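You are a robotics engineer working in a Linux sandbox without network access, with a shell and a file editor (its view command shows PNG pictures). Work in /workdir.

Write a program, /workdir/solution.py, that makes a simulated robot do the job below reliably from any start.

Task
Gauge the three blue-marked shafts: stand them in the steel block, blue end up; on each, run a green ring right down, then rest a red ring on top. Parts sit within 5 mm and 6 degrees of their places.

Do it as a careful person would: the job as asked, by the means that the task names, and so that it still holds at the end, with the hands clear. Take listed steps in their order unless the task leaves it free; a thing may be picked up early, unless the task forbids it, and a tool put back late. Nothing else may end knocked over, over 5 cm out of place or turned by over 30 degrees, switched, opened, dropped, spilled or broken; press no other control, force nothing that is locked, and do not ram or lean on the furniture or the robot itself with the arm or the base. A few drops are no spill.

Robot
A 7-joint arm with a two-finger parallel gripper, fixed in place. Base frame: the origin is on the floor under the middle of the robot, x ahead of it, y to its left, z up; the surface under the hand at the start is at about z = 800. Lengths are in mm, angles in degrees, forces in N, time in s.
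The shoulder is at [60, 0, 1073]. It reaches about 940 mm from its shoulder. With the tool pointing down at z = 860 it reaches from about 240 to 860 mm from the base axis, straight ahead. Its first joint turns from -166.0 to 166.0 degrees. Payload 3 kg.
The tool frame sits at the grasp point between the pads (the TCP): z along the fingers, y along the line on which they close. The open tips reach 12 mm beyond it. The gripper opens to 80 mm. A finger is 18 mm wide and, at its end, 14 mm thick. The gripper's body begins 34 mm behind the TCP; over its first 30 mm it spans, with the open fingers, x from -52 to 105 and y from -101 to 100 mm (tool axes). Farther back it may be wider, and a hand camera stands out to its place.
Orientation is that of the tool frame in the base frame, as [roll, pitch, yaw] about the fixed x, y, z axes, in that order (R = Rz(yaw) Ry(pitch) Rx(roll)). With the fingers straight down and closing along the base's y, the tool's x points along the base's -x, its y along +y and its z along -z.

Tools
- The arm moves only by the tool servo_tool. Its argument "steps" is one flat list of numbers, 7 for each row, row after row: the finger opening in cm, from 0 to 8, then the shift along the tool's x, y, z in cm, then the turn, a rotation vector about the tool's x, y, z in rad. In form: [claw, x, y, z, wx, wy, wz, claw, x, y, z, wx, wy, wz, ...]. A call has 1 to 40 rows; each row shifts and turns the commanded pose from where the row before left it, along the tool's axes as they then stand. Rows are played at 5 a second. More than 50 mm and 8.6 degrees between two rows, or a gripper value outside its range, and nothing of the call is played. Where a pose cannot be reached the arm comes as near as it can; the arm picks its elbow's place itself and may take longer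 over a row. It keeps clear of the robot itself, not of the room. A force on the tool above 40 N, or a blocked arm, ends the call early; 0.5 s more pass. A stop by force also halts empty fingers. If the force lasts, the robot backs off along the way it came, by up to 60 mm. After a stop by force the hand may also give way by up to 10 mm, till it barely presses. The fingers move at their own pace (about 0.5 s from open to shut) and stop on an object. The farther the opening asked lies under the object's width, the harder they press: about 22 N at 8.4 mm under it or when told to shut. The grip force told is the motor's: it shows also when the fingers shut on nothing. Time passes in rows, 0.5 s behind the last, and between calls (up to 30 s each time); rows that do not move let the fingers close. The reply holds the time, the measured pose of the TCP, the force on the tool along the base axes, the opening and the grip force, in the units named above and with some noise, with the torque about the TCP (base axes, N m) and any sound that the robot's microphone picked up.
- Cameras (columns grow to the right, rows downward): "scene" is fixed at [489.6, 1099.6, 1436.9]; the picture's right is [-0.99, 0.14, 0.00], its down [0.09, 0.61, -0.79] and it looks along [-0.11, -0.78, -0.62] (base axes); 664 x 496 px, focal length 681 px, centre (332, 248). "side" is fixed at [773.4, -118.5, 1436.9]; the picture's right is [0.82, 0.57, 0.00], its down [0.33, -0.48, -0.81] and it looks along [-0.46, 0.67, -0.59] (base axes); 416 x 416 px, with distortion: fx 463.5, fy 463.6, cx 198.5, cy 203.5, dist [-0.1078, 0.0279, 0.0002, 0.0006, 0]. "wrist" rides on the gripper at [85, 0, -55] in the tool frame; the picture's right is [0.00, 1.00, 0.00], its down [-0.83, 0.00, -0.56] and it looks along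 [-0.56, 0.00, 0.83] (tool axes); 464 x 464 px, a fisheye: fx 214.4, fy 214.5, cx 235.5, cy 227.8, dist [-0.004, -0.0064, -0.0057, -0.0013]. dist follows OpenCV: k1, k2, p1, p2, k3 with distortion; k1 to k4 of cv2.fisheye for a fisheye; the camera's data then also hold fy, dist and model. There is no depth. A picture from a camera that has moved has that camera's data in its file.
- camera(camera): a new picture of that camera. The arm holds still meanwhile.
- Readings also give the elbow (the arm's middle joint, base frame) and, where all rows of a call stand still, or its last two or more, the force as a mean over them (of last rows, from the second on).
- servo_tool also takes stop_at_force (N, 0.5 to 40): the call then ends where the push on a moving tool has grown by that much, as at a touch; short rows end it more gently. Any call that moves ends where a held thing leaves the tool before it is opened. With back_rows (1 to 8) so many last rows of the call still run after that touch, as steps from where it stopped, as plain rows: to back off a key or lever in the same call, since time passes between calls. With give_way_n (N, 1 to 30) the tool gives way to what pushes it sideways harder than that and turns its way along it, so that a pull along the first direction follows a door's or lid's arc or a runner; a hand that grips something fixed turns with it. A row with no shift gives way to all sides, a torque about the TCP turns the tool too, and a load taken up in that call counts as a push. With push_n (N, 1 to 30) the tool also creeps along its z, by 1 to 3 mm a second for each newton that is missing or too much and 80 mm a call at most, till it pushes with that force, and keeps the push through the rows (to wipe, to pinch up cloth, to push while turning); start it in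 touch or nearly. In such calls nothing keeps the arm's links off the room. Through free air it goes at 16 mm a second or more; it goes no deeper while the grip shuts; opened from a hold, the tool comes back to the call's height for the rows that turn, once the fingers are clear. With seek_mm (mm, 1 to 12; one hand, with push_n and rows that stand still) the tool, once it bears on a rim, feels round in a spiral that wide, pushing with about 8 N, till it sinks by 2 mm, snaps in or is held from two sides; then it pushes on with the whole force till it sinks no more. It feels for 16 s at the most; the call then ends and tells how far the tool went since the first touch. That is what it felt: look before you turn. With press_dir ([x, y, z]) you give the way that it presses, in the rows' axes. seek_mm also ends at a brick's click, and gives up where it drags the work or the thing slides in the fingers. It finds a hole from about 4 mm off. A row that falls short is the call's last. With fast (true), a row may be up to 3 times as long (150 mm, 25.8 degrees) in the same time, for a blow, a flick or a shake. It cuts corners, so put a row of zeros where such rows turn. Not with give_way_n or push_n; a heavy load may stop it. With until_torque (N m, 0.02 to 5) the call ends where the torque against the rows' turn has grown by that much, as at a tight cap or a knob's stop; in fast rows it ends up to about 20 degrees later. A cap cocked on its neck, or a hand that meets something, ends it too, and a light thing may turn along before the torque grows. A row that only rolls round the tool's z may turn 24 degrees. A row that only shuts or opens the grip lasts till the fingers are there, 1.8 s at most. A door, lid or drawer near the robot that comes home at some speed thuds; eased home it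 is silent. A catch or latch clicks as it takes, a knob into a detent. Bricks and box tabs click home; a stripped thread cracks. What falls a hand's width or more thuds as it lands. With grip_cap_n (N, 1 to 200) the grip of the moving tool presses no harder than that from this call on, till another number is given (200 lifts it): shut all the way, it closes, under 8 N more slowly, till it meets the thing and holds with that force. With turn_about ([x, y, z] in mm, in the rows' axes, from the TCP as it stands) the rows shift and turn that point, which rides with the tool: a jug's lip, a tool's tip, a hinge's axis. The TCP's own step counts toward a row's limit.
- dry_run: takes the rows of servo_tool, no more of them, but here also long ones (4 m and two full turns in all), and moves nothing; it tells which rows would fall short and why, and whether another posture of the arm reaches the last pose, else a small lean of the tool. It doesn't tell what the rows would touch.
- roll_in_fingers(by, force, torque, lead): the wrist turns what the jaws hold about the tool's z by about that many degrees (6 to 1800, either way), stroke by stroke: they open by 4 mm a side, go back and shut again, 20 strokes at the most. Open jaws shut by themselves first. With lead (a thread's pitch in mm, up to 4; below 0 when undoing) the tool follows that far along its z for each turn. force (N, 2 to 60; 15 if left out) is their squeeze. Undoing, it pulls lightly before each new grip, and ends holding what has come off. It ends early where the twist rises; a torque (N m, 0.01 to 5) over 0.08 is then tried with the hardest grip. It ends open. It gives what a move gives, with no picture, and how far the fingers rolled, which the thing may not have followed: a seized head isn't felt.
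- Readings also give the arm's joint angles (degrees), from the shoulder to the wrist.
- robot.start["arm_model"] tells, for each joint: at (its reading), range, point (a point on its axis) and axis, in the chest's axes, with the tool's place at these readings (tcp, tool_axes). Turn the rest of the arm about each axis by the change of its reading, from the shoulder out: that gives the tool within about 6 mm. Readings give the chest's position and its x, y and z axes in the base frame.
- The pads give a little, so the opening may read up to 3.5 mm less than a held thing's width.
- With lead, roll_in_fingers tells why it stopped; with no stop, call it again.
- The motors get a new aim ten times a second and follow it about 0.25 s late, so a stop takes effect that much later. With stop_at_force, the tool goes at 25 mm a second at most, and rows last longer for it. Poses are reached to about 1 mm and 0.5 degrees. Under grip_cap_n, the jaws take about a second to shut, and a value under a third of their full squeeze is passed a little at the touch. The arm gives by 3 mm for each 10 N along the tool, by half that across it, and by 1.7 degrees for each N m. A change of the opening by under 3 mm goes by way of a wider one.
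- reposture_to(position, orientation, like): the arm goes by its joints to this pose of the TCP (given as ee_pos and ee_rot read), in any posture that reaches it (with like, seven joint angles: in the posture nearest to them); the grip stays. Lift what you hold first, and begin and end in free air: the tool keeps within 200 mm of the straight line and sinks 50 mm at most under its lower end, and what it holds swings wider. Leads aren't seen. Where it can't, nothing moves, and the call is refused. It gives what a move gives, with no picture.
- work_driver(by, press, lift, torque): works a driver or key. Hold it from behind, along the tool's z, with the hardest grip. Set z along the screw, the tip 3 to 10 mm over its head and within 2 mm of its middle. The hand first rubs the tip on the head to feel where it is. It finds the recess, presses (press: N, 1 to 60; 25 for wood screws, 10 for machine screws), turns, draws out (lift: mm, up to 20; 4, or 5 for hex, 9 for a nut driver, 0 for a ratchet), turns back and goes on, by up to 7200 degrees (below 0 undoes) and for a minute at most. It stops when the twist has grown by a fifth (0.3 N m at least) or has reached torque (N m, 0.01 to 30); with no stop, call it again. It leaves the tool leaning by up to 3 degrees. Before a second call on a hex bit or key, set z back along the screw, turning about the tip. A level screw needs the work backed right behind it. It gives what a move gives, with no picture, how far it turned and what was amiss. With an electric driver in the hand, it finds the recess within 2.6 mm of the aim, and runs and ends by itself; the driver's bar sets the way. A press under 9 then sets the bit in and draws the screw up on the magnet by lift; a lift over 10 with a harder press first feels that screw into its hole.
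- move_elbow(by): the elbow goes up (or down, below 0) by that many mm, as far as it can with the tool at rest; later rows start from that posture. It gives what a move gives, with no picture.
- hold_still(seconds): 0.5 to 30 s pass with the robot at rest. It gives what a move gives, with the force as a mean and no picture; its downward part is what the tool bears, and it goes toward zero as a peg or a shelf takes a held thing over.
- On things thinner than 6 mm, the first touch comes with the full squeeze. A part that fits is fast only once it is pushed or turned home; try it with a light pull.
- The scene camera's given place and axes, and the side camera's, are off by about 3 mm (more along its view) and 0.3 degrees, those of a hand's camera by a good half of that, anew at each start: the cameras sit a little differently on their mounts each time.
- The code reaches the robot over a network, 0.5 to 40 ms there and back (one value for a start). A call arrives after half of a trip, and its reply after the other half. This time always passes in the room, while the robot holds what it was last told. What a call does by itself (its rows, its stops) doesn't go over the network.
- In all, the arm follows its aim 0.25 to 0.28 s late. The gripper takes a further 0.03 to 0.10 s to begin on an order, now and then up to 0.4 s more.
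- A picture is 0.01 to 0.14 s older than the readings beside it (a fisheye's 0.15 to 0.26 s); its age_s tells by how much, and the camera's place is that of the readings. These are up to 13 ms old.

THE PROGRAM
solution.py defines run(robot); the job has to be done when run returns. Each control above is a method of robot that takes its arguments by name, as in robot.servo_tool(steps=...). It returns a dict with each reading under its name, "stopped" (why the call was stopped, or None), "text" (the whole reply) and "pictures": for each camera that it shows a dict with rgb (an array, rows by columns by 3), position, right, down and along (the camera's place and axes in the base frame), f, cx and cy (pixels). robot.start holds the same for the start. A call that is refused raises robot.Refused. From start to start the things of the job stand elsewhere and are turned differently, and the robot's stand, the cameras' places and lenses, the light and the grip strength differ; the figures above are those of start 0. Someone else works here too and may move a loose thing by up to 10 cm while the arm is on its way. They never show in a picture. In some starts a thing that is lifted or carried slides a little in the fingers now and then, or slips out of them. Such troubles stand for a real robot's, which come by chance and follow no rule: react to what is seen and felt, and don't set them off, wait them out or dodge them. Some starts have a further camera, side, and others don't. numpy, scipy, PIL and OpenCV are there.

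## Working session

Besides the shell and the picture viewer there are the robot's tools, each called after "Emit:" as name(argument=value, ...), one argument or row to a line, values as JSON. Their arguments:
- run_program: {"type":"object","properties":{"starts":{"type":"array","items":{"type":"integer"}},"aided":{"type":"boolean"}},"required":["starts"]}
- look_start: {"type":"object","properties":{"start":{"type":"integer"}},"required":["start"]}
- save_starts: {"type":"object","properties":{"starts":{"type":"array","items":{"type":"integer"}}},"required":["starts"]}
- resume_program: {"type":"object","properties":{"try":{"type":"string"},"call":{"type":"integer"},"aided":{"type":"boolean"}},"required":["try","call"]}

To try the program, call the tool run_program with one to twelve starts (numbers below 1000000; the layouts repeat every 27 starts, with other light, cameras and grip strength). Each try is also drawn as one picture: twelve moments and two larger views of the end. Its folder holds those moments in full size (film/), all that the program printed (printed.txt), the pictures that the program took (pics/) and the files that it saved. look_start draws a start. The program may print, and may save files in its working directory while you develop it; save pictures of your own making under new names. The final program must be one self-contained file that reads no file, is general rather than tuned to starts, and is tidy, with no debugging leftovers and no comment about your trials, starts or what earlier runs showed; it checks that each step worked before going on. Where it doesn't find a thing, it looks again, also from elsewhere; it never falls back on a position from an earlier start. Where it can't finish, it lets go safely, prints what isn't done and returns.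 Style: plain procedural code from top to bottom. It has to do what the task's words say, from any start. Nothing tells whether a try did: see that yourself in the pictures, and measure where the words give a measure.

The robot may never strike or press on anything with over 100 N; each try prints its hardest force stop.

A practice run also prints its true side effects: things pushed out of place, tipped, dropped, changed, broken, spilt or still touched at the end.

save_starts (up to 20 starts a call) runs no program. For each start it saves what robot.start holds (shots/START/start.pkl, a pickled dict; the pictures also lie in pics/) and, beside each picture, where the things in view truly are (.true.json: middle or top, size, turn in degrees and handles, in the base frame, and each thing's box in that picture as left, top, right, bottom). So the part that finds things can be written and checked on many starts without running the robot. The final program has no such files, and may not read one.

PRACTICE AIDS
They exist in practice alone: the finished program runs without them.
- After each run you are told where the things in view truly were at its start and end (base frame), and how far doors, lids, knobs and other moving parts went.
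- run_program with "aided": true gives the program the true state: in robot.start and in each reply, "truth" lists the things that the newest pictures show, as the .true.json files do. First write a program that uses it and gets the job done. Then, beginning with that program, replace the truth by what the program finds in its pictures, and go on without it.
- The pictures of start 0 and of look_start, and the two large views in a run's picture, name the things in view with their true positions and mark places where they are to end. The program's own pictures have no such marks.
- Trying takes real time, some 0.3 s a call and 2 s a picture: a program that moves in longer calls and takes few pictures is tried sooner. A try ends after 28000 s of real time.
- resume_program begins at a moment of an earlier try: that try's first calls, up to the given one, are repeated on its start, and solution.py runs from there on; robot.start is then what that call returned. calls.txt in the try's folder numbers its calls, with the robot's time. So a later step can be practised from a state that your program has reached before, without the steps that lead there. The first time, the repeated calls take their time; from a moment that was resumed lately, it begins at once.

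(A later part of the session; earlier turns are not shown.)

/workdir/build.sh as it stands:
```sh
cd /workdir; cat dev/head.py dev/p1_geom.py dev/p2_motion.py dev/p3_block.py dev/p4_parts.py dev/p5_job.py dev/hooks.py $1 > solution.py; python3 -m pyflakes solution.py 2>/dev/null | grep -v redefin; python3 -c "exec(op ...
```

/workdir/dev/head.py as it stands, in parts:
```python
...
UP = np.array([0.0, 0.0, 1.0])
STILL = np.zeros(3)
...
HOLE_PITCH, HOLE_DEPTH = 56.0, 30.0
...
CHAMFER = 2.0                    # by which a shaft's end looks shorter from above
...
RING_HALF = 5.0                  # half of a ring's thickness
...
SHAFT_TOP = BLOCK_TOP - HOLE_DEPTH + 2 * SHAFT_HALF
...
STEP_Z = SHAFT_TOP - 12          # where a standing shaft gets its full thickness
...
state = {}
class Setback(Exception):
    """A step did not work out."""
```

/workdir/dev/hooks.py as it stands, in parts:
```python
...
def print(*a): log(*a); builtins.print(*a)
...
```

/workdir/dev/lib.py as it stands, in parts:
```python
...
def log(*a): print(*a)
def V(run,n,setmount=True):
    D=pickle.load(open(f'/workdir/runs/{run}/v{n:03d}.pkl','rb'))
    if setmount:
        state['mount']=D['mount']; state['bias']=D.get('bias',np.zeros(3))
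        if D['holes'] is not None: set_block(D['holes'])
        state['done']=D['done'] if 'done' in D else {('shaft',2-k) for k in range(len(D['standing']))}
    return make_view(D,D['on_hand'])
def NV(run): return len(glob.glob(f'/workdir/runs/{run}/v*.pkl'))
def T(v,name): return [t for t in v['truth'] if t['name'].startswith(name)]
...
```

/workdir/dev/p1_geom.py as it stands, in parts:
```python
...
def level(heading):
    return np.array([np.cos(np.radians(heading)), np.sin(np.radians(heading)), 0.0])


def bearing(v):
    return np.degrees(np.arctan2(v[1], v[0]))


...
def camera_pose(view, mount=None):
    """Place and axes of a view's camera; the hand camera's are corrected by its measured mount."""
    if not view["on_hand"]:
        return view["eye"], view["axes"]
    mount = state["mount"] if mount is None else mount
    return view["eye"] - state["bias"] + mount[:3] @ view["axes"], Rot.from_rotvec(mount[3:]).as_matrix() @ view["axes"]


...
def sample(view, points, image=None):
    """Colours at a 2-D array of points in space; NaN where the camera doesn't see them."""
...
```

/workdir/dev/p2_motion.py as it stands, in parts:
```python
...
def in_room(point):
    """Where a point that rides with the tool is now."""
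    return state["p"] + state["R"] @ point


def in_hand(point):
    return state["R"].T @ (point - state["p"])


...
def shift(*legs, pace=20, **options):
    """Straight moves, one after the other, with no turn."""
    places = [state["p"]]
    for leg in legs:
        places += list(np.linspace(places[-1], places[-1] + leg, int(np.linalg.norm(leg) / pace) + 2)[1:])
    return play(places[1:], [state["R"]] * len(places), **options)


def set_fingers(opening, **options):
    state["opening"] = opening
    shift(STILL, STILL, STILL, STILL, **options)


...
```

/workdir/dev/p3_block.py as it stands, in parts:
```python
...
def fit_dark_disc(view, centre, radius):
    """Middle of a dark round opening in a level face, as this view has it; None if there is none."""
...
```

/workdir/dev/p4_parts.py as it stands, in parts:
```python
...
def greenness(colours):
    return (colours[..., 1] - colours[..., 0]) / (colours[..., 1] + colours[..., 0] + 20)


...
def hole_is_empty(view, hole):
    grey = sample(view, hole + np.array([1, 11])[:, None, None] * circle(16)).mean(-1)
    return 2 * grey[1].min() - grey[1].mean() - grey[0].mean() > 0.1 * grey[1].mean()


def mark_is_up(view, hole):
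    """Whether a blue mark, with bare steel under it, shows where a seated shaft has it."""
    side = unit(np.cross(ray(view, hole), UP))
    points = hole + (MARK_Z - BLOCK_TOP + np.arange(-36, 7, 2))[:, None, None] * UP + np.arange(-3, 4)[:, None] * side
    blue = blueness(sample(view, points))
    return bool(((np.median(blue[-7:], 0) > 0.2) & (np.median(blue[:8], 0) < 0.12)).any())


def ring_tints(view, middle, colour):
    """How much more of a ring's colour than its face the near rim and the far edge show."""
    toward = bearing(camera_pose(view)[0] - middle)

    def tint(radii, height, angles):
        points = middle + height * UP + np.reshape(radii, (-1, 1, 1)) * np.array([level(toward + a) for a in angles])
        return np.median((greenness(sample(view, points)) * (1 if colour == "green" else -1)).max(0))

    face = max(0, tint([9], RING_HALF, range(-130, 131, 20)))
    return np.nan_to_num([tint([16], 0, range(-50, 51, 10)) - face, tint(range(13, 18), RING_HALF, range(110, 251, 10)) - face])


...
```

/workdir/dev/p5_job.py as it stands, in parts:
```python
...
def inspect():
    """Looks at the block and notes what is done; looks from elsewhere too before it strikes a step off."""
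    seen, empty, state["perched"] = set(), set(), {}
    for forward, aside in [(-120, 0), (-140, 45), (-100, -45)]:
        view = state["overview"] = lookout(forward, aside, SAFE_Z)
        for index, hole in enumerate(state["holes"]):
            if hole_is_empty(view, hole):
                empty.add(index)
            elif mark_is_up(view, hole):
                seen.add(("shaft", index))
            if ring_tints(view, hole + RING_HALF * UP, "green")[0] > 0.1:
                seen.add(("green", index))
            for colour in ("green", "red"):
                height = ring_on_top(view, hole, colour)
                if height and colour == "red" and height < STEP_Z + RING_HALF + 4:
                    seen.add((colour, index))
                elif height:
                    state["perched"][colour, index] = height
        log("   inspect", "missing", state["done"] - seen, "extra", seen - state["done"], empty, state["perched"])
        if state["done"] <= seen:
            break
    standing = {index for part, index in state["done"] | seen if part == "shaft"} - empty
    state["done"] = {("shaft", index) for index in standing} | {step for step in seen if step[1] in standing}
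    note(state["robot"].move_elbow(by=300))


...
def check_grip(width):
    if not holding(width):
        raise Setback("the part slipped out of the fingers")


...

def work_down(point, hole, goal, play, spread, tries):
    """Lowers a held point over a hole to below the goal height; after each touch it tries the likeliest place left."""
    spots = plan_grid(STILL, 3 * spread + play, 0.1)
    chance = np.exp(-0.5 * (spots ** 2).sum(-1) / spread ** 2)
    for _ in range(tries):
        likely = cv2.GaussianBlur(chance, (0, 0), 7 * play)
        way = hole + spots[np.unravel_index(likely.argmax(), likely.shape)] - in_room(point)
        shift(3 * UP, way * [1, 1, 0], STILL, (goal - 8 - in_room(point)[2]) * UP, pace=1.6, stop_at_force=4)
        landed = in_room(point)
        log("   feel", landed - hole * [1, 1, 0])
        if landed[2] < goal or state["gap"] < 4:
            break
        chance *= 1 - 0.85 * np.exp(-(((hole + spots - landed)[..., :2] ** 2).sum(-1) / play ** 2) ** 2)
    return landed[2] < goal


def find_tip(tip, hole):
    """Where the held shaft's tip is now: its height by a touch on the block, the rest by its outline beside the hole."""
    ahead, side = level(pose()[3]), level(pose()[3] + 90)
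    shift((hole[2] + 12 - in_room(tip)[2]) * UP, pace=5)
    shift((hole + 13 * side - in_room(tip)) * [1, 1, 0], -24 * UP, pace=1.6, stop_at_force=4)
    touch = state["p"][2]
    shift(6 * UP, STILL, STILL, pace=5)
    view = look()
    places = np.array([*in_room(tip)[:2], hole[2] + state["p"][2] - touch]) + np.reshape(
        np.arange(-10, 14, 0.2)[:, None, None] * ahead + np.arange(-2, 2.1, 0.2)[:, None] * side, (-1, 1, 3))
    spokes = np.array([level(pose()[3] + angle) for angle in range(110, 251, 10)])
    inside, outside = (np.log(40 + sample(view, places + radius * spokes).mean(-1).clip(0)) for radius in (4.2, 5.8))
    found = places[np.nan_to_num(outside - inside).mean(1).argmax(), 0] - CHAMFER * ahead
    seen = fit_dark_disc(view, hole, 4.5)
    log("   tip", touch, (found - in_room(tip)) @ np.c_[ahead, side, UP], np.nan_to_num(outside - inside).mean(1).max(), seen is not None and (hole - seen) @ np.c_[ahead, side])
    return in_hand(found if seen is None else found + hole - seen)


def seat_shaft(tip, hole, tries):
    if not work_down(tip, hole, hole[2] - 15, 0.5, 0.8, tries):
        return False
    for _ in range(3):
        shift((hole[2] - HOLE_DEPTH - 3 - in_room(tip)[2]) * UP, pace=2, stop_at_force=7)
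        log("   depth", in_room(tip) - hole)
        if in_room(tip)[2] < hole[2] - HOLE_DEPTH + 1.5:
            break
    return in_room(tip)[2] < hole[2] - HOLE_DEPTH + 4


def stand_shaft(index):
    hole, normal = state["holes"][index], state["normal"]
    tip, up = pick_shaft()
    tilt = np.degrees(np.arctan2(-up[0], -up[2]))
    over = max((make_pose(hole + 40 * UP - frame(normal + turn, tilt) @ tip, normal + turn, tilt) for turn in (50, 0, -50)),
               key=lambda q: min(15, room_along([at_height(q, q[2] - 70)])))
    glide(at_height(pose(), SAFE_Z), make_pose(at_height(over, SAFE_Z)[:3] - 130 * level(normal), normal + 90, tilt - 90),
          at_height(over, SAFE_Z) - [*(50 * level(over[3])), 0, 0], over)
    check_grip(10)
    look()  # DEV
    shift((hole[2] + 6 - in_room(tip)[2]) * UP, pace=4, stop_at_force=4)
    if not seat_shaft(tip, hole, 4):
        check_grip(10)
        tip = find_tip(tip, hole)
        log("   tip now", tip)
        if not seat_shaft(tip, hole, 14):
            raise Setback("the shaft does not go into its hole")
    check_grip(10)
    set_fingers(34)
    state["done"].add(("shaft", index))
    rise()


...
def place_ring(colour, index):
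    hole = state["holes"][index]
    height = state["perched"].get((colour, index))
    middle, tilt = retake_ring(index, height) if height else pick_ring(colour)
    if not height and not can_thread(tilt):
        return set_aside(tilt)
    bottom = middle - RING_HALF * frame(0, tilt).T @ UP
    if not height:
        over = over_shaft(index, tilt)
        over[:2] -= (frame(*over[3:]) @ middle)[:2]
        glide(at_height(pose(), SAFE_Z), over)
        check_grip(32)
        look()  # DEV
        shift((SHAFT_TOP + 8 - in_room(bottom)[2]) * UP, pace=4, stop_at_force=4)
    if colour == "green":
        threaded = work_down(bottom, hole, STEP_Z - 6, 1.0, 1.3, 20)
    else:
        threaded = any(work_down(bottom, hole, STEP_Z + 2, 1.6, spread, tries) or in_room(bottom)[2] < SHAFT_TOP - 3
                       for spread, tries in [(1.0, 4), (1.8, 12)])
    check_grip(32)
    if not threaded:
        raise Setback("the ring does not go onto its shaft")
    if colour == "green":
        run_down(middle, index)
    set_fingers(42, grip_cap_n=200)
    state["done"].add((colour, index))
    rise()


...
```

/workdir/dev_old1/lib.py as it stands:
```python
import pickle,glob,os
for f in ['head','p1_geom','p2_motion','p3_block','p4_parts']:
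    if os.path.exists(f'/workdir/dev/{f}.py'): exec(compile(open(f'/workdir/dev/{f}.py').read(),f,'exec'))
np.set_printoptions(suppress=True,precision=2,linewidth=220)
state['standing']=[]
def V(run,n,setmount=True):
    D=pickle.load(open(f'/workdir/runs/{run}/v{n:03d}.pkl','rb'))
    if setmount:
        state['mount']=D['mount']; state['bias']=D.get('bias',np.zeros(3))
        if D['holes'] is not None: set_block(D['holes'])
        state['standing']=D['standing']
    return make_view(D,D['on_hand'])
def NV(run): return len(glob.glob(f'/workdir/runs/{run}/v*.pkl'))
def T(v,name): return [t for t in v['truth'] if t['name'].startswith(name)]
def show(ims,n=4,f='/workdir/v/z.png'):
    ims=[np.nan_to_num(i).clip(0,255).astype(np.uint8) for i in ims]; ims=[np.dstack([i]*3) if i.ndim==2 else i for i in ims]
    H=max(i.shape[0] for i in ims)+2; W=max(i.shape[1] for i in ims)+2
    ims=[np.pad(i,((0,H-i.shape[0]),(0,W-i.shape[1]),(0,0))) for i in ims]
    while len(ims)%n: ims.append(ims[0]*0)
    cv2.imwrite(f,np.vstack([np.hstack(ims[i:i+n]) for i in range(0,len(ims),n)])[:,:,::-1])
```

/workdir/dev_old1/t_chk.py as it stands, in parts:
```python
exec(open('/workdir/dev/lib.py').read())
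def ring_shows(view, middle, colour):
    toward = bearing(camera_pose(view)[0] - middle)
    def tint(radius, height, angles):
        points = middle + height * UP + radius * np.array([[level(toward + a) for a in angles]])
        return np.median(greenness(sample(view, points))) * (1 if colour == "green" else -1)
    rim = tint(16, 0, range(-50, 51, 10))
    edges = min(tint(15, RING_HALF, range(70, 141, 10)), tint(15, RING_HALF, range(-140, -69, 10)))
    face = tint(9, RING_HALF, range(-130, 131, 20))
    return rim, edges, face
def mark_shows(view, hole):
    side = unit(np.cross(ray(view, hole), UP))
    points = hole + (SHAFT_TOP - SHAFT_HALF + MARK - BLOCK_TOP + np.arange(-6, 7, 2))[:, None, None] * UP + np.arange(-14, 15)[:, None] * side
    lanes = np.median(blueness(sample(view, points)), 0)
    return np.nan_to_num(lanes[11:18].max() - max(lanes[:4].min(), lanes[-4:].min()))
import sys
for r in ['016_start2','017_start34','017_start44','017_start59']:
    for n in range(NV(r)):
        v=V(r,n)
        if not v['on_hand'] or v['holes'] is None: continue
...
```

View /workdir/v/z.png

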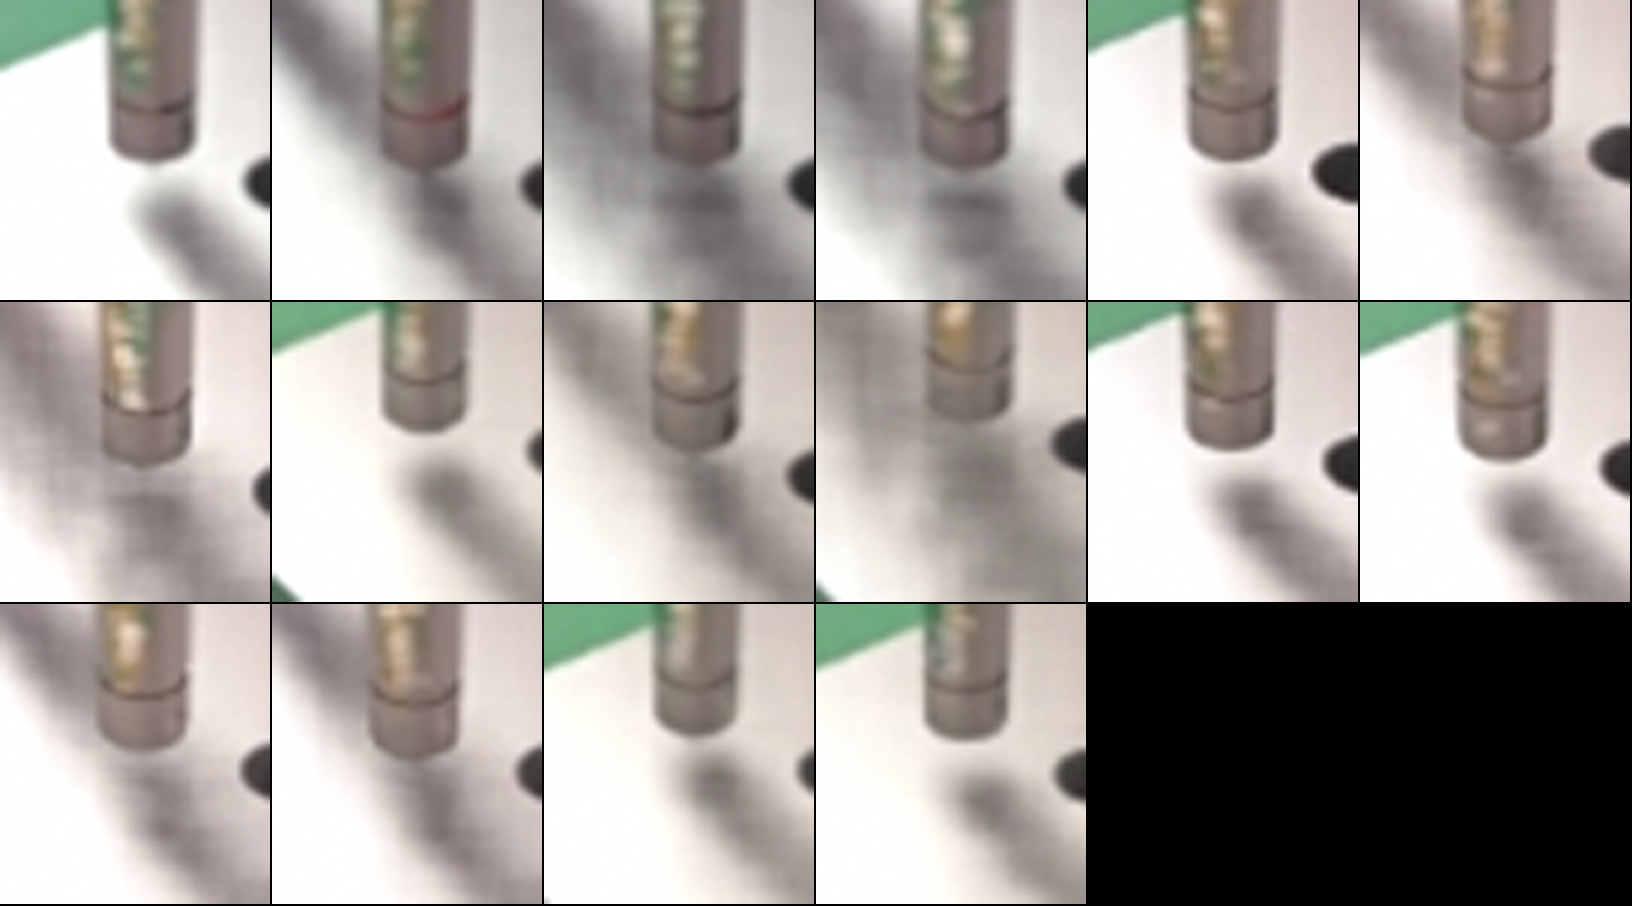

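```bash
cd /workdir; python3 - <<'E'
p=open('dev/p4_parts.py').read()
old=p[p.index("def ring_tints"):]
new='''def ring_shows(view, middle, colour):
    """How much more of a ring's colour than on its face shows all along the near rim of a ring at this place."""
    toward = bearing(camera_pose(view)[0] - middle)

    def tints(radius, heights, angles):
        points = middle + np.reshape(heights, (-1, 1, 1)) * UP + radius * np.array([level(toward + a) for a in angles])
        return (greenness(sample(view, points)) * (1 if colour == "green" else -1)).max(0)

    rim = np.percentile(tints(16, [-2, 0, 2], range(-40, 41, 5)), 20)
    return np.nan_to_num(rim - max(0, np.median(tints(9, [RING_HALF], range(-130, 131, 20)))))


def ring_on_top(view, hole, colour):
    """The height of the middle of a ring of this colour at the top of a shaft, or None."""
    heights = np.arange(STEP_Z - 3, SHAFT_TOP + 10)
    shows = np.array([ring_shows(view, np.array([*hole[:2], z]), colour) for z in heights])
    return np.average(heights, weights=(shows - 0.7 * shows.max()).clip(0)) if shows.max() > 0.16 else None
'''
open('dev/p4_parts.py','w').write(p.replace(old,new))
p=open('dev/p5_job.py').read()
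p=p.replace('ring_tints(view, hole + RING_HALF * UP, "green")[0] > 0.1','ring_shows(view, hole + RING_HALF * UP, "green") > 0.1')
old=p[p.index("    inside, outside = (np.log"):p.index("    seen = fit_dark_disc(view, hole, 4.5)")]
new='''    grey = np.log(40 + np.array([sample(view, places + radius * spokes).mean(-1) for radius in (3, 4.2, 5.8, 7)]).clip(0))
    found = places[np.nan_to_num(grey[2:].min(0) - grey[:2].max(0)).mean(1).argmax(), 0] - CHAMFER * ahead
'''
p=p.replace(old,new).replace("np.nan_to_num(outside - inside).mean(1).max(), ","")
p=p.replace("    return in_hand(found if seen is None else found + hole - seen)","    tip = in_hand(found if seen is None else found + hole - seen)\n    shift((hole - in_room(tip)) * [1, 1, 0], STILL, pace=4)\n    return tip")
old=p[p.index("def seat_shaft"):p.index("def stand_shaft")]
new='''def seat_shaft(tip, hole, tries):
    """Works the tip into the hole and pushes the shaft home; if it stops short, it is let right itself first."""
    if not work_down(tip, hole, hole[2] - 8, 0.5, 0.8, 4, tries):
        return False
    shift((hole[2] - HOLE_DEPTH - 3 - in_room(tip)[2]) * UP, pace=2, stop_at_force=7)
    log("   depth", in_room(tip) - hole)
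    if in_room(tip)[2] > hole[2] - HOLE_DEPTH + 1.5:
        set_fingers(16)
        set_fingers(0)
        shift(-HOLE_DEPTH * UP, pace=2, stop_at_force=7)
        log("   depth", in_room(tip) - hole)
    return True


'''
p=p.replace(old,new)
old=p[p.index("    if not seat_shaft(tip, hole, 4):"):p.index("    check_grip(10)\n    set_fingers(34)")]
new='''    for tries in (3, 5, 5, 8):
        if seat_shaft(tip, hole, tries):
            break
        check_grip(10)
        tip = find_tip(tip, hole)
    else:
        raise Setback("the shaft does not go into its hole")
'''
p=p.replace(old,new)
p=p.replace("def work_down(point, hole, goal, play, spread, tries):","def work_down(point, hole, goal, play, spread, force, tries):").replace("(goal - 8 - in_room(point)[2]) * UP, pace=1.6, stop_at_force=4)","(goal - 6 - in_room(point)[2]) * UP, pace=1.6, stop_at_force=force)")
p=p.replace("work_down(bottom, hole, STEP_Z - 6, 1.0, 1.3, 20)","work_down(bottom, hole, STEP_Z - 5, 0.6, 0.9, 7, 20)").replace("work_down(bottom, hole, STEP_Z + 2, 1.6, spread, tries)","work_down(bottom, hole, STEP_Z + 2, 1.6, spread, 4, tries)")
open('dev/p5_job.py','w').write(p)
E
cat > dev/t_insp.py <<'E'
exec(open('/workdir/dev/lib.py').read())
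import sys,collections
S=collections.defaultdict(list)
for run in sorted(os.path.basename(r) for a in sys.argv[1:] for r in glob.glob('/workdir/runs/'+a)):
    for n in range(NV(run)):
        v=V(run,n)
        if v['who']!='lookout' or not v['truth'] or v['p'][2]<1085 or np.linalg.norm((v['p']-state['holes'][1])[:2])>160 or (v['p']-state['holes'][1])@level(state['normal'])>-60: continue
        for i,h in enumerate(state['holes']):
            at=lambda nm,lo,hi:[t for t in T(v,nm) if np.linalg.norm(np.array(t['centre'][:2])-h[:2])<6 and lo<t['centre'][2]<hi]
            sh,g,r=bool(at('blue',900,960)),bool(at('green',838,850)),at('red',1040,1070)
            key=(run,n,i)
            S['empty',sh].append((float(hole_is_empty(v,h)),key)); S['mark',sh].append((float(mark_is_up(v,h)),key))
            S['green foot',g].append((ring_shows(v,h+5*UP,'green'),key))
            hs=np.arange(STEP_Z - 3, SHAFT_TOP + 10)
            if sh:
                S['red top',bool(r)].append((max(ring_shows(v,np.array([*h[:2],z]),'red') for z in hs),key))
                S['green top',bool(at('green',1040,1070))].append((max(ring_shows(v,np.array([*h[:2],z]),'green') for z in hs),key))
            if r: S['red height',True].append((ring_on_top(v,h,'red') or 0,key)); S['red tilt',True].append((r[0]['tilt'],key))
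for k in sorted(S):
    a=sorted(S[k]); print(k,len(a),np.percentile([x[0] for x in a],[0,5,50,95,100]),a[0][1],a[-1][1])
E
python3 dev/t_insp.py '020*' '029*'
```

```text
('empty', False) 47 [1. 1. 1. 1. 1.] ('020_start2', 7, 0) ('029_start51', 20, 0)
('empty', True) 187 [0. 0. 0. 0. 0.] ('020_start2', 13, 2) ('029_start51', 27, 2)
('green foot', False) 104 [-0.03 -0.03 -0.02 -0.01  0.  ] ('029_start2', 13, 1) ('020_start2', 7, 2)
('green foot', True) 130 [0.15 0.19 0.24 0.29 0.33] ('020_start51', 87, 2) ('020_start34', 76, 2)
('green top', False) 187 [-0.11 -0.01  0.09  0.22  0.23] ('020_start51', 87, 2) ('020_start51', 77, 1)
('mark', False) 47 [0. 0. 0. 0. 0.] ('020_start2', 7, 0) ('029_start51', 20, 0)
('mark', True) 187 [0.  0.3 1.  1.  1. ] ('020_start2', 53, 0) ('029_start51', 27, 2)
('red height', True) 71 [   0.   1050.21 1051.48 1052.91 1053.36] ('020_start2', 70, 2) ('020_start51', 92, 0)
('red tilt', True) 71 [0. 0. 4. 4. 4.] ('020_start2', 60, 1) ('020_start51', 99, 2)
('red top', False) 116 [-0.18 -0.11 -0.02  0.02  0.07] ('020_start51', 52, 0) ('020_start51', 87, 2)
('red top', True) 71 [0.01 0.48 0.54 0.58 0.6 ] ('020_start44', 86, 2) ('020_start34', 76, 1)
```

```bash
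cd /workdir && cat build.sh && wc -l dev/*.py && cat dev/head.py dev/p1_geom.py dev/p2_motion.py
```

```text
cd /workdir; cat dev/head.py dev/p1_geom.py dev/p2_motion.py dev/p3_block.py dev/p4_parts.py dev/p5_job.py dev/hooks.py $1 > solution.py; python3 -m pyflakes solution.py 2>/dev/null | grep -v redefin; python3 -c "exec(open('solution.py').read())"
   16 dev/collect.py
   15 dev/e8.py
   24 dev/e9.py
   39 dev/head.py
   31 dev/hooks.py
   12 dev/lay.py
   21 dev/lib.py
   90 dev/p1_geom.py
  195 dev/p2_motion.py
  101 dev/p3_block.py
  157 dev/p4_parts.py
  471 dev/p5_job.py
   13 dev/slips.py
   36 dev/t_block.py
   24 dev/t_cal.py
   24 dev/t_cal2.py
    7 dev/t_cal3.py
   10 dev/t_chk.py
   26 dev/t_grasp.py
   20 dev/t_insp.py
   36 dev/t_lay.py
   20 dev/t_lay2.py
   35 dev/t_ring.py
   15 dev/t_ring2.py
    8 dev/t_sh.py
   13 dev/t_sh2.py
 1459 total
"""Stands three shafts in the gauge block, runs a green ring down each and rests a red ring on top.

A pose is [x, y, z, heading, tilt]: the fingers close level, across the heading, and point
down and, by the tilt, towards the heading. Lengths are in mm, angles in degrees.
"""
import cv2
import numpy as np
from scipy.optimize import least_squares
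from scipy.spatial.transform import Rotation as Rot

UP = np.array([0.0, 0.0, 1.0])
STILL = np.zeros(3)
SHOULDER = np.array([60.0, 0.0, 1073.0])
MAX_REACH = 700.0                # from the shoulder to the wrist
CAMERA = np.array([85.0, 0.0, -55.0])
BENCH = 800.0
BLOCK_TOP = BENCH + 38
HOLE_PITCH, HOLE_DEPTH = 56.0, 30.0
SHAFT_HALF = 125.0
CHAMFER = 2.0                    # by which a shaft's end looks shorter from above
MARK = 99.5                      # from a shaft's middle to the middle of its blue mark
ON_REST = BENCH + 21             # height of a shaft's axis on the wooden rest
RING_HALF = 5.0                  # half of a ring's thickness
RING_OPENING = 46.0
SHAFT_TOP = BLOCK_TOP - HOLE_DEPTH + 2 * SHAFT_HALF
MARK_Z = SHAFT_TOP - SHAFT_HALF + MARK
STEP_Z = SHAFT_TOP - 12          # where a standing shaft gets its full thickness
SHAFT_TILT, RING_TILT = 56.0, 50.0   # tilts at which an upright shaft passes by the hand
SAFE_Z = SHAFT_TOP + 37          # the hand passes over standing shafts at this height

TRIES = 6                        # for each step

state = {}


class Setback(Exception):
    """A step did not work out."""


# ---------------------------------------------------------------- geometry and pictures

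def unit(v):
    return v / np.linalg.norm(v, axis=-1, keepdims=True)


def level(heading):
    return np.array([np.cos(np.radians(heading)), np.sin(np.radians(heading)), 0.0])


def bearing(v):
    return np.degrees(np.arctan2(v[1], v[0]))


def wrap(angle):
    return (angle + 180) % 360 - 180


def frame(heading, tilt):
    """Tool axes: fingers down, swung towards the heading by tilt, closing across the heading."""
    h, t = level(heading), np.radians(tilt)
    z = h * np.sin(t) - UP * np.cos(t)
    x = -h * np.cos(t) - UP * np.sin(t)
    return np.c_[x, np.cross(z, x), z]


def make_view(picture, on_hand):
    return dict(picture, img=picture["rgb"].astype(np.float32), on_hand=on_hand,
                eye=np.array(picture["position"], float),
                axes=np.array([picture["right"], picture["down"], picture["along"]], float))


def camera_pose(view, mount=None):
    """Place and axes of a view's camera; the hand camera's are corrected by its measured mount."""
    if not view["on_hand"]:
        return view["eye"], view["axes"]
    mount = state["mount"] if mount is None else mount
    return view["eye"] - state["bias"] + mount[:3] @ view["axes"], Rot.from_rotvec(mount[3:]).as_matrix() @ view["axes"]


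def project(view, points, mount=None):
    eye, axes = camera_pose(view, mount)
    x, y, z = np.moveaxis((points - eye) @ axes.T, -1, 0)
    k = view.get("dist", [0] * 5)
    if view.get("model") == "fisheye":
        r = np.hypot(x, y) + 1e-9
        t = np.arctan2(r, z)
        s = t * np.polyval([k[3], k[2], k[1], k[0], 1], t * t) / r
        u, v, seen = x * s, y * s, t < 1.07
    else:
        u, v = x / np.maximum(z, 1), y / np.maximum(z, 1)
        r2 = u * u + v * v
        s, seen = np.polyval([k[4], k[1], k[0], 1], r2), (z > 1) & (r2 < 1)
        u, v = (u * s + 2 * k[2] * u * v + k[3] * (r2 + 2 * u * u),
                v * s + 2 * k[3] * u * v + k[2] * (r2 + 2 * v * v))
    pixels = np.stack([view["f"] * u + view["cx"], view.get("fy", view["f"]) * v + view["cy"]], -1)
    return pixels, seen


def sample(view, points, image=None):
    """Colours at a 2-D array of points in space; NaN where the camera doesn't see them."""
    pixels, seen = project(view, points)
    image = view["img"] if image is None else image
    seen = seen & (pixels > 0).all(-1) & (pixels < np.array(image.shape[1::-1]) - 1).all(-1)
    out = cv2.remap(image, pixels.astype(np.float32), None, cv2.INTER_CUBIC)
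    out[~seen] = np.nan
    return out


def plan_grid(centre, half, step):
    """Level square grid of points round a centre."""
    t = np.arange(-half, half + step / 2, step)
    return np.asarray(centre, float) + np.stack([*np.meshgrid(t, t), np.zeros((len(t), len(t)))], -1)


def circle(n):
    return np.array([level(a) for a in np.arange(n) * 360 / n])


def peaks(score, least, apart):
    top = (score >= cv2.dilate(score, np.ones((apart, apart), np.uint8))) & (score > least)
    rows, cols = np.nonzero(top)
    order = np.argsort(-score[rows, cols])
    return rows[order], cols[order]


def round_about(image, radius, n=12):
    """The image as seen at n places on a circle about each pixel."""
    return np.array([np.roll(image, np.round(-radius * d[1::-1]).astype(int), (0, 1)) for d in circle(n)])


# ---------------------------------------------------------------- moving

def note(reply):
    state.update(p=np.array(reply["ee_pos"], float), gap=reply["finger_gap"],
                 R=Rot.from_euler("xyz", reply["ee_rot"], degrees=True).as_matrix(),
                 force=np.array(reply.get("mean force", reply["wrist_force"]), float))
    return reply


def make_pose(p, heading, tilt):
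    """A pose, with the turn of the heading that the last joint can take at that place."""
    middle = bearing(p) + 45
    return np.array([*p, middle + wrap(heading - middle), tilt], float)


def pose():
    h, z = np.cross(state["R"][:, 1], UP), state["R"][:, 2]
    return make_pose(state["p"], bearing(h), np.degrees(np.arctan2(z @ h, -z[2])))


def in_room(point):
    """Where a point that rides with the tool is now."""
    return state["p"] + state["R"] @ point


def in_hand(point):
    return state["R"].T @ (point - state["p"])


def play(places, axes, **options):
    """Takes the tool through places and axes, a row each; tells whether it got to the end."""
    p, R = state["p"], state["R"]
    rows = []
    for q, Q in zip(places, axes):
        rows.append([state["opening"] / 10, *(R.T @ (q - p) / 10), *Rot.from_matrix(R.T @ Q).as_rotvec()])
        p, R = q, Q
    for first in range(0, len(rows), 40):
        reply = note(state["robot"].servo_tool(steps=np.ravel(rows[first:first + 40]).tolist(), **options))
        if reply["stopped"] or any("out of reach" in key for key in reply):
            return False
    return True


def between(poses, pace=35):
    """Rows along straight lines through the poses, with a short rest at each corner."""
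    rows = []
    for a, b in zip(poses, poses[1:]):
        count = int(max(np.linalg.norm((b - a)[:3]) / pace, np.linalg.norm((b - a)[3:]) / 6.5)) + 1
        rows += list(np.linspace(a, b, count + 1))
    return rows[1:]


def follow(rows, **options):
    state["trail"] += rows
    rows = rows + [rows[-1]] * 2
    return play([row[:3] for row in rows], [frame(*row[3:]) for row in rows], **options)


def shift(*legs, pace=20, **options):
    """Straight moves, one after the other, with no turn."""
    places = [state["p"]]
    for leg in legs:
        places += list(np.linspace(places[-1], places[-1] + leg, int(np.linalg.norm(leg) / pace) + 2)[1:])
    return play(places[1:], [state["R"]] * len(places), **options)


def set_fingers(opening, **options):
    state["opening"] = opening
    shift(STILL, STILL, STILL, STILL, **options)


def arm_at(q):
    """Wrist, forearm direction, wrist axis, wrist bend and reach used at a pose, with the elbow up."""
    z = frame(*q[3:])[:, 2]
    wrist = knuckle = q[:3] - 207 * z
    for _ in range(5):
        span = wrist - SHOULDER
        out, reach = unit(span * [1, 1, 0]), np.linalg.norm(span)
        pitch = np.arcsin(span[2] / reach) - np.arccos(min(1, (47520 + reach ** 2) / (786 * reach))) - 0.21
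        fore, left = out * np.cos(pitch) + UP * np.sin(pitch), np.cross(UP, out)
        sense = np.sign(np.cross(fore, z) @ left)
        axis = unit(sense * np.cross(fore, z) + 0.05 * left)
        wrist = (wrist + knuckle - 88 * unit(np.cross(z, axis))) / 2
    return wrist, fore, axis, sense * np.degrees(np.arccos(fore @ z)), reach


def within_reach(q):
    """The pose, drawn in towards the shoulder if it lies too far out."""
    q = q.copy()
    for _ in range(3):
        q[:2] -= max(0, arm_at(q)[4] - MAX_REACH) * unit(q[:2] - SHOULDER[:2])
    return q


def at_height(q, z):
    return np.array([q[0], q[1], z, q[3], q[4]])


def obstacles(done=None):
    """Points on the block, the standing shafts and their red rings: x, y, z, radius and how much a gap counts."""
    points = [[0, 0, 0, 0, 1]]
    if "holes" in state:
        along, across = state["along"], np.cross(state["along"], UP)
        points += [[*(state["holes"][1] + a * along + b * across), 0, 3]
                   for a in np.linspace(-88, 88, 13) for b in np.linspace(-32, 32, 5)]
    for part, index in state["done"] if done is None else done:
        x, y = state["holes"][index][:2]
        if part == "shaft":
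            points += [[x, y, z, 6, 1] for z in np.arange(SHAFT_TOP - 4, BLOCK_TOP, -10)]
        else:
            points += [[x, y, SHAFT_TOP - 8, 17, 1] if part == "red" else [x, y, BLOCK_TOP - 2, 16, 3]]
    return np.array(points, float)


def hand_boxes(opening):
    """Boxes round the hand, as lowest and highest corner in the tool's axes."""
    inner, outer = opening / 2, opening / 2 + 15
    return np.array([[[-10, inner, -34], [10, outer, 12]], [[-10, -outer, -34], [10, -inner, 12]],
                     [[-24, -102, -70], [24, 102, -34]], [[-53, -22, -82], [-24, 22, -46]],
                     [[24, -26, -100], [114, 26, -49]],
                     [[-12, inner, -34], [12, outer + 12, -12]], [[-12, -outer - 12, -34], [12, -inner, -12]],
                     [[-33, -102, -105], [33, 102, -70]], [[-36, -92, -165], [36, 0, -105]],
                     [[-48, -48, -280], [48, 48, -105]]])


def clearance(poses, points, opening):
    """The least room between hand or forearm, at any of the poses, and these obstacles."""
    boxes, room = hand_boxes(opening), np.inf
    for q in poses:
        local = (points[:, :3] - q[:3]) @ frame(*q[3:])
        beyond = np.maximum(boxes[:, None, 0] - local, local - boxes[:, None, 1])
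        hand = np.linalg.norm(np.maximum(beyond, 0), axis=-1) + np.minimum(beyond.max(-1), 0)
        wrist, fore, axis = arm_at(q)[:3]
        balls = wrist + np.array([[0, 0], [0, 40], [0, 85], [-70, 80], [-140, 60], [-210, 20], [-290, 0]]) @ [fore, axis]
        arm = np.linalg.norm(balls[:, None] - points[:, :3], axis=-1) - 66
        room = min(room, ((np.vstack([hand, arm]) - points[:, 3]) * points[:, 4]).min())
    return room


def room_along(corners):
    return clearance([within_reach(q) for q in corners[:1] + between(corners, 15)], obstacles(), state["opening"])


def glide(*corners):
    """Goes through poses in free air; slowly and feeling for a touch where there is little room."""
    corners = [pose(), *corners]
    care = {"stop_at_force": 8} if room_along(corners) < 10 else {}
    if not follow([within_reach(q) for q in between(corners, 30)], **care):
        raise Setback("a move was cut short")


def travel(goal):
    """Goes to a pose: straight if there is room, else round a corner or over the top of the shafts."""
    start = pose()
    enough = min(20, room_along([start]) - 2, room_along([goal]) - 2)
    top = max(start[2], goal[2])
    for corners in ([goal], [at_height(start, top), at_height(goal, top), goal]):
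        if abs(goal[3] - start[3]) < 130 and room_along([start] + corners) > enough:
            return glide(*corners)
    glide(at_height(start, max(start[2], SAFE_Z)), at_height(goal, max(goal[2], SAFE_Z)), goal)


def rise():
    """Takes the open hand up over the shafts; a tilted hand draws back from its shaft first."""
    here = pose()
    back = here + [*(45 * (UP - level(here[3]))), 0, 0] if here[4] > 40 else here + [0, 0, 20, 0, 0]
    follow([within_reach(q) for q in between([here, back], 12)])
    if back[2] < SAFE_Z:
        glide(at_height(back, SAFE_Z))


def with_room(poses):
    """The poses, moved away from the row of holes until the hand can come down to each of them."""
    offset = np.mean(poses, 0)[:3] - state["holes"][1]
    away = unit((offset - np.clip(offset @ state["along"], -HOLE_PITCH, HOLE_PITCH) * state["along"]) * [1, 1, 0])
    for distance in range(0, 161, 20):
        moved = [q + [*(distance * away), 0, 0] for q in poses]
        if all(room_along([at_height(q, SAFE_Z), q]) > 22 for q in moved):
            return moved
    return [at_height(q, SAFE_Z) for q in poses]


def look(camera="wrist"):
    view = make_view(state["robot"].camera(camera=camera)["pictures"][camera], camera == "wrist")
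    if view["on_hand"]:
        state["views"] = state["views"][-39:] + [view]
    return view


def aim_at(target, heading, tilt, dip, distance):
    """The pose in which the hand camera sees the target at this distance, dip degrees below level."""
    eye = target - distance * (level(heading) * np.cos(np.radians(dip)) - UP * np.sin(np.radians(dip)))
    return make_pose(eye - frame(heading, tilt) @ CAMERA, heading, tilt)
```

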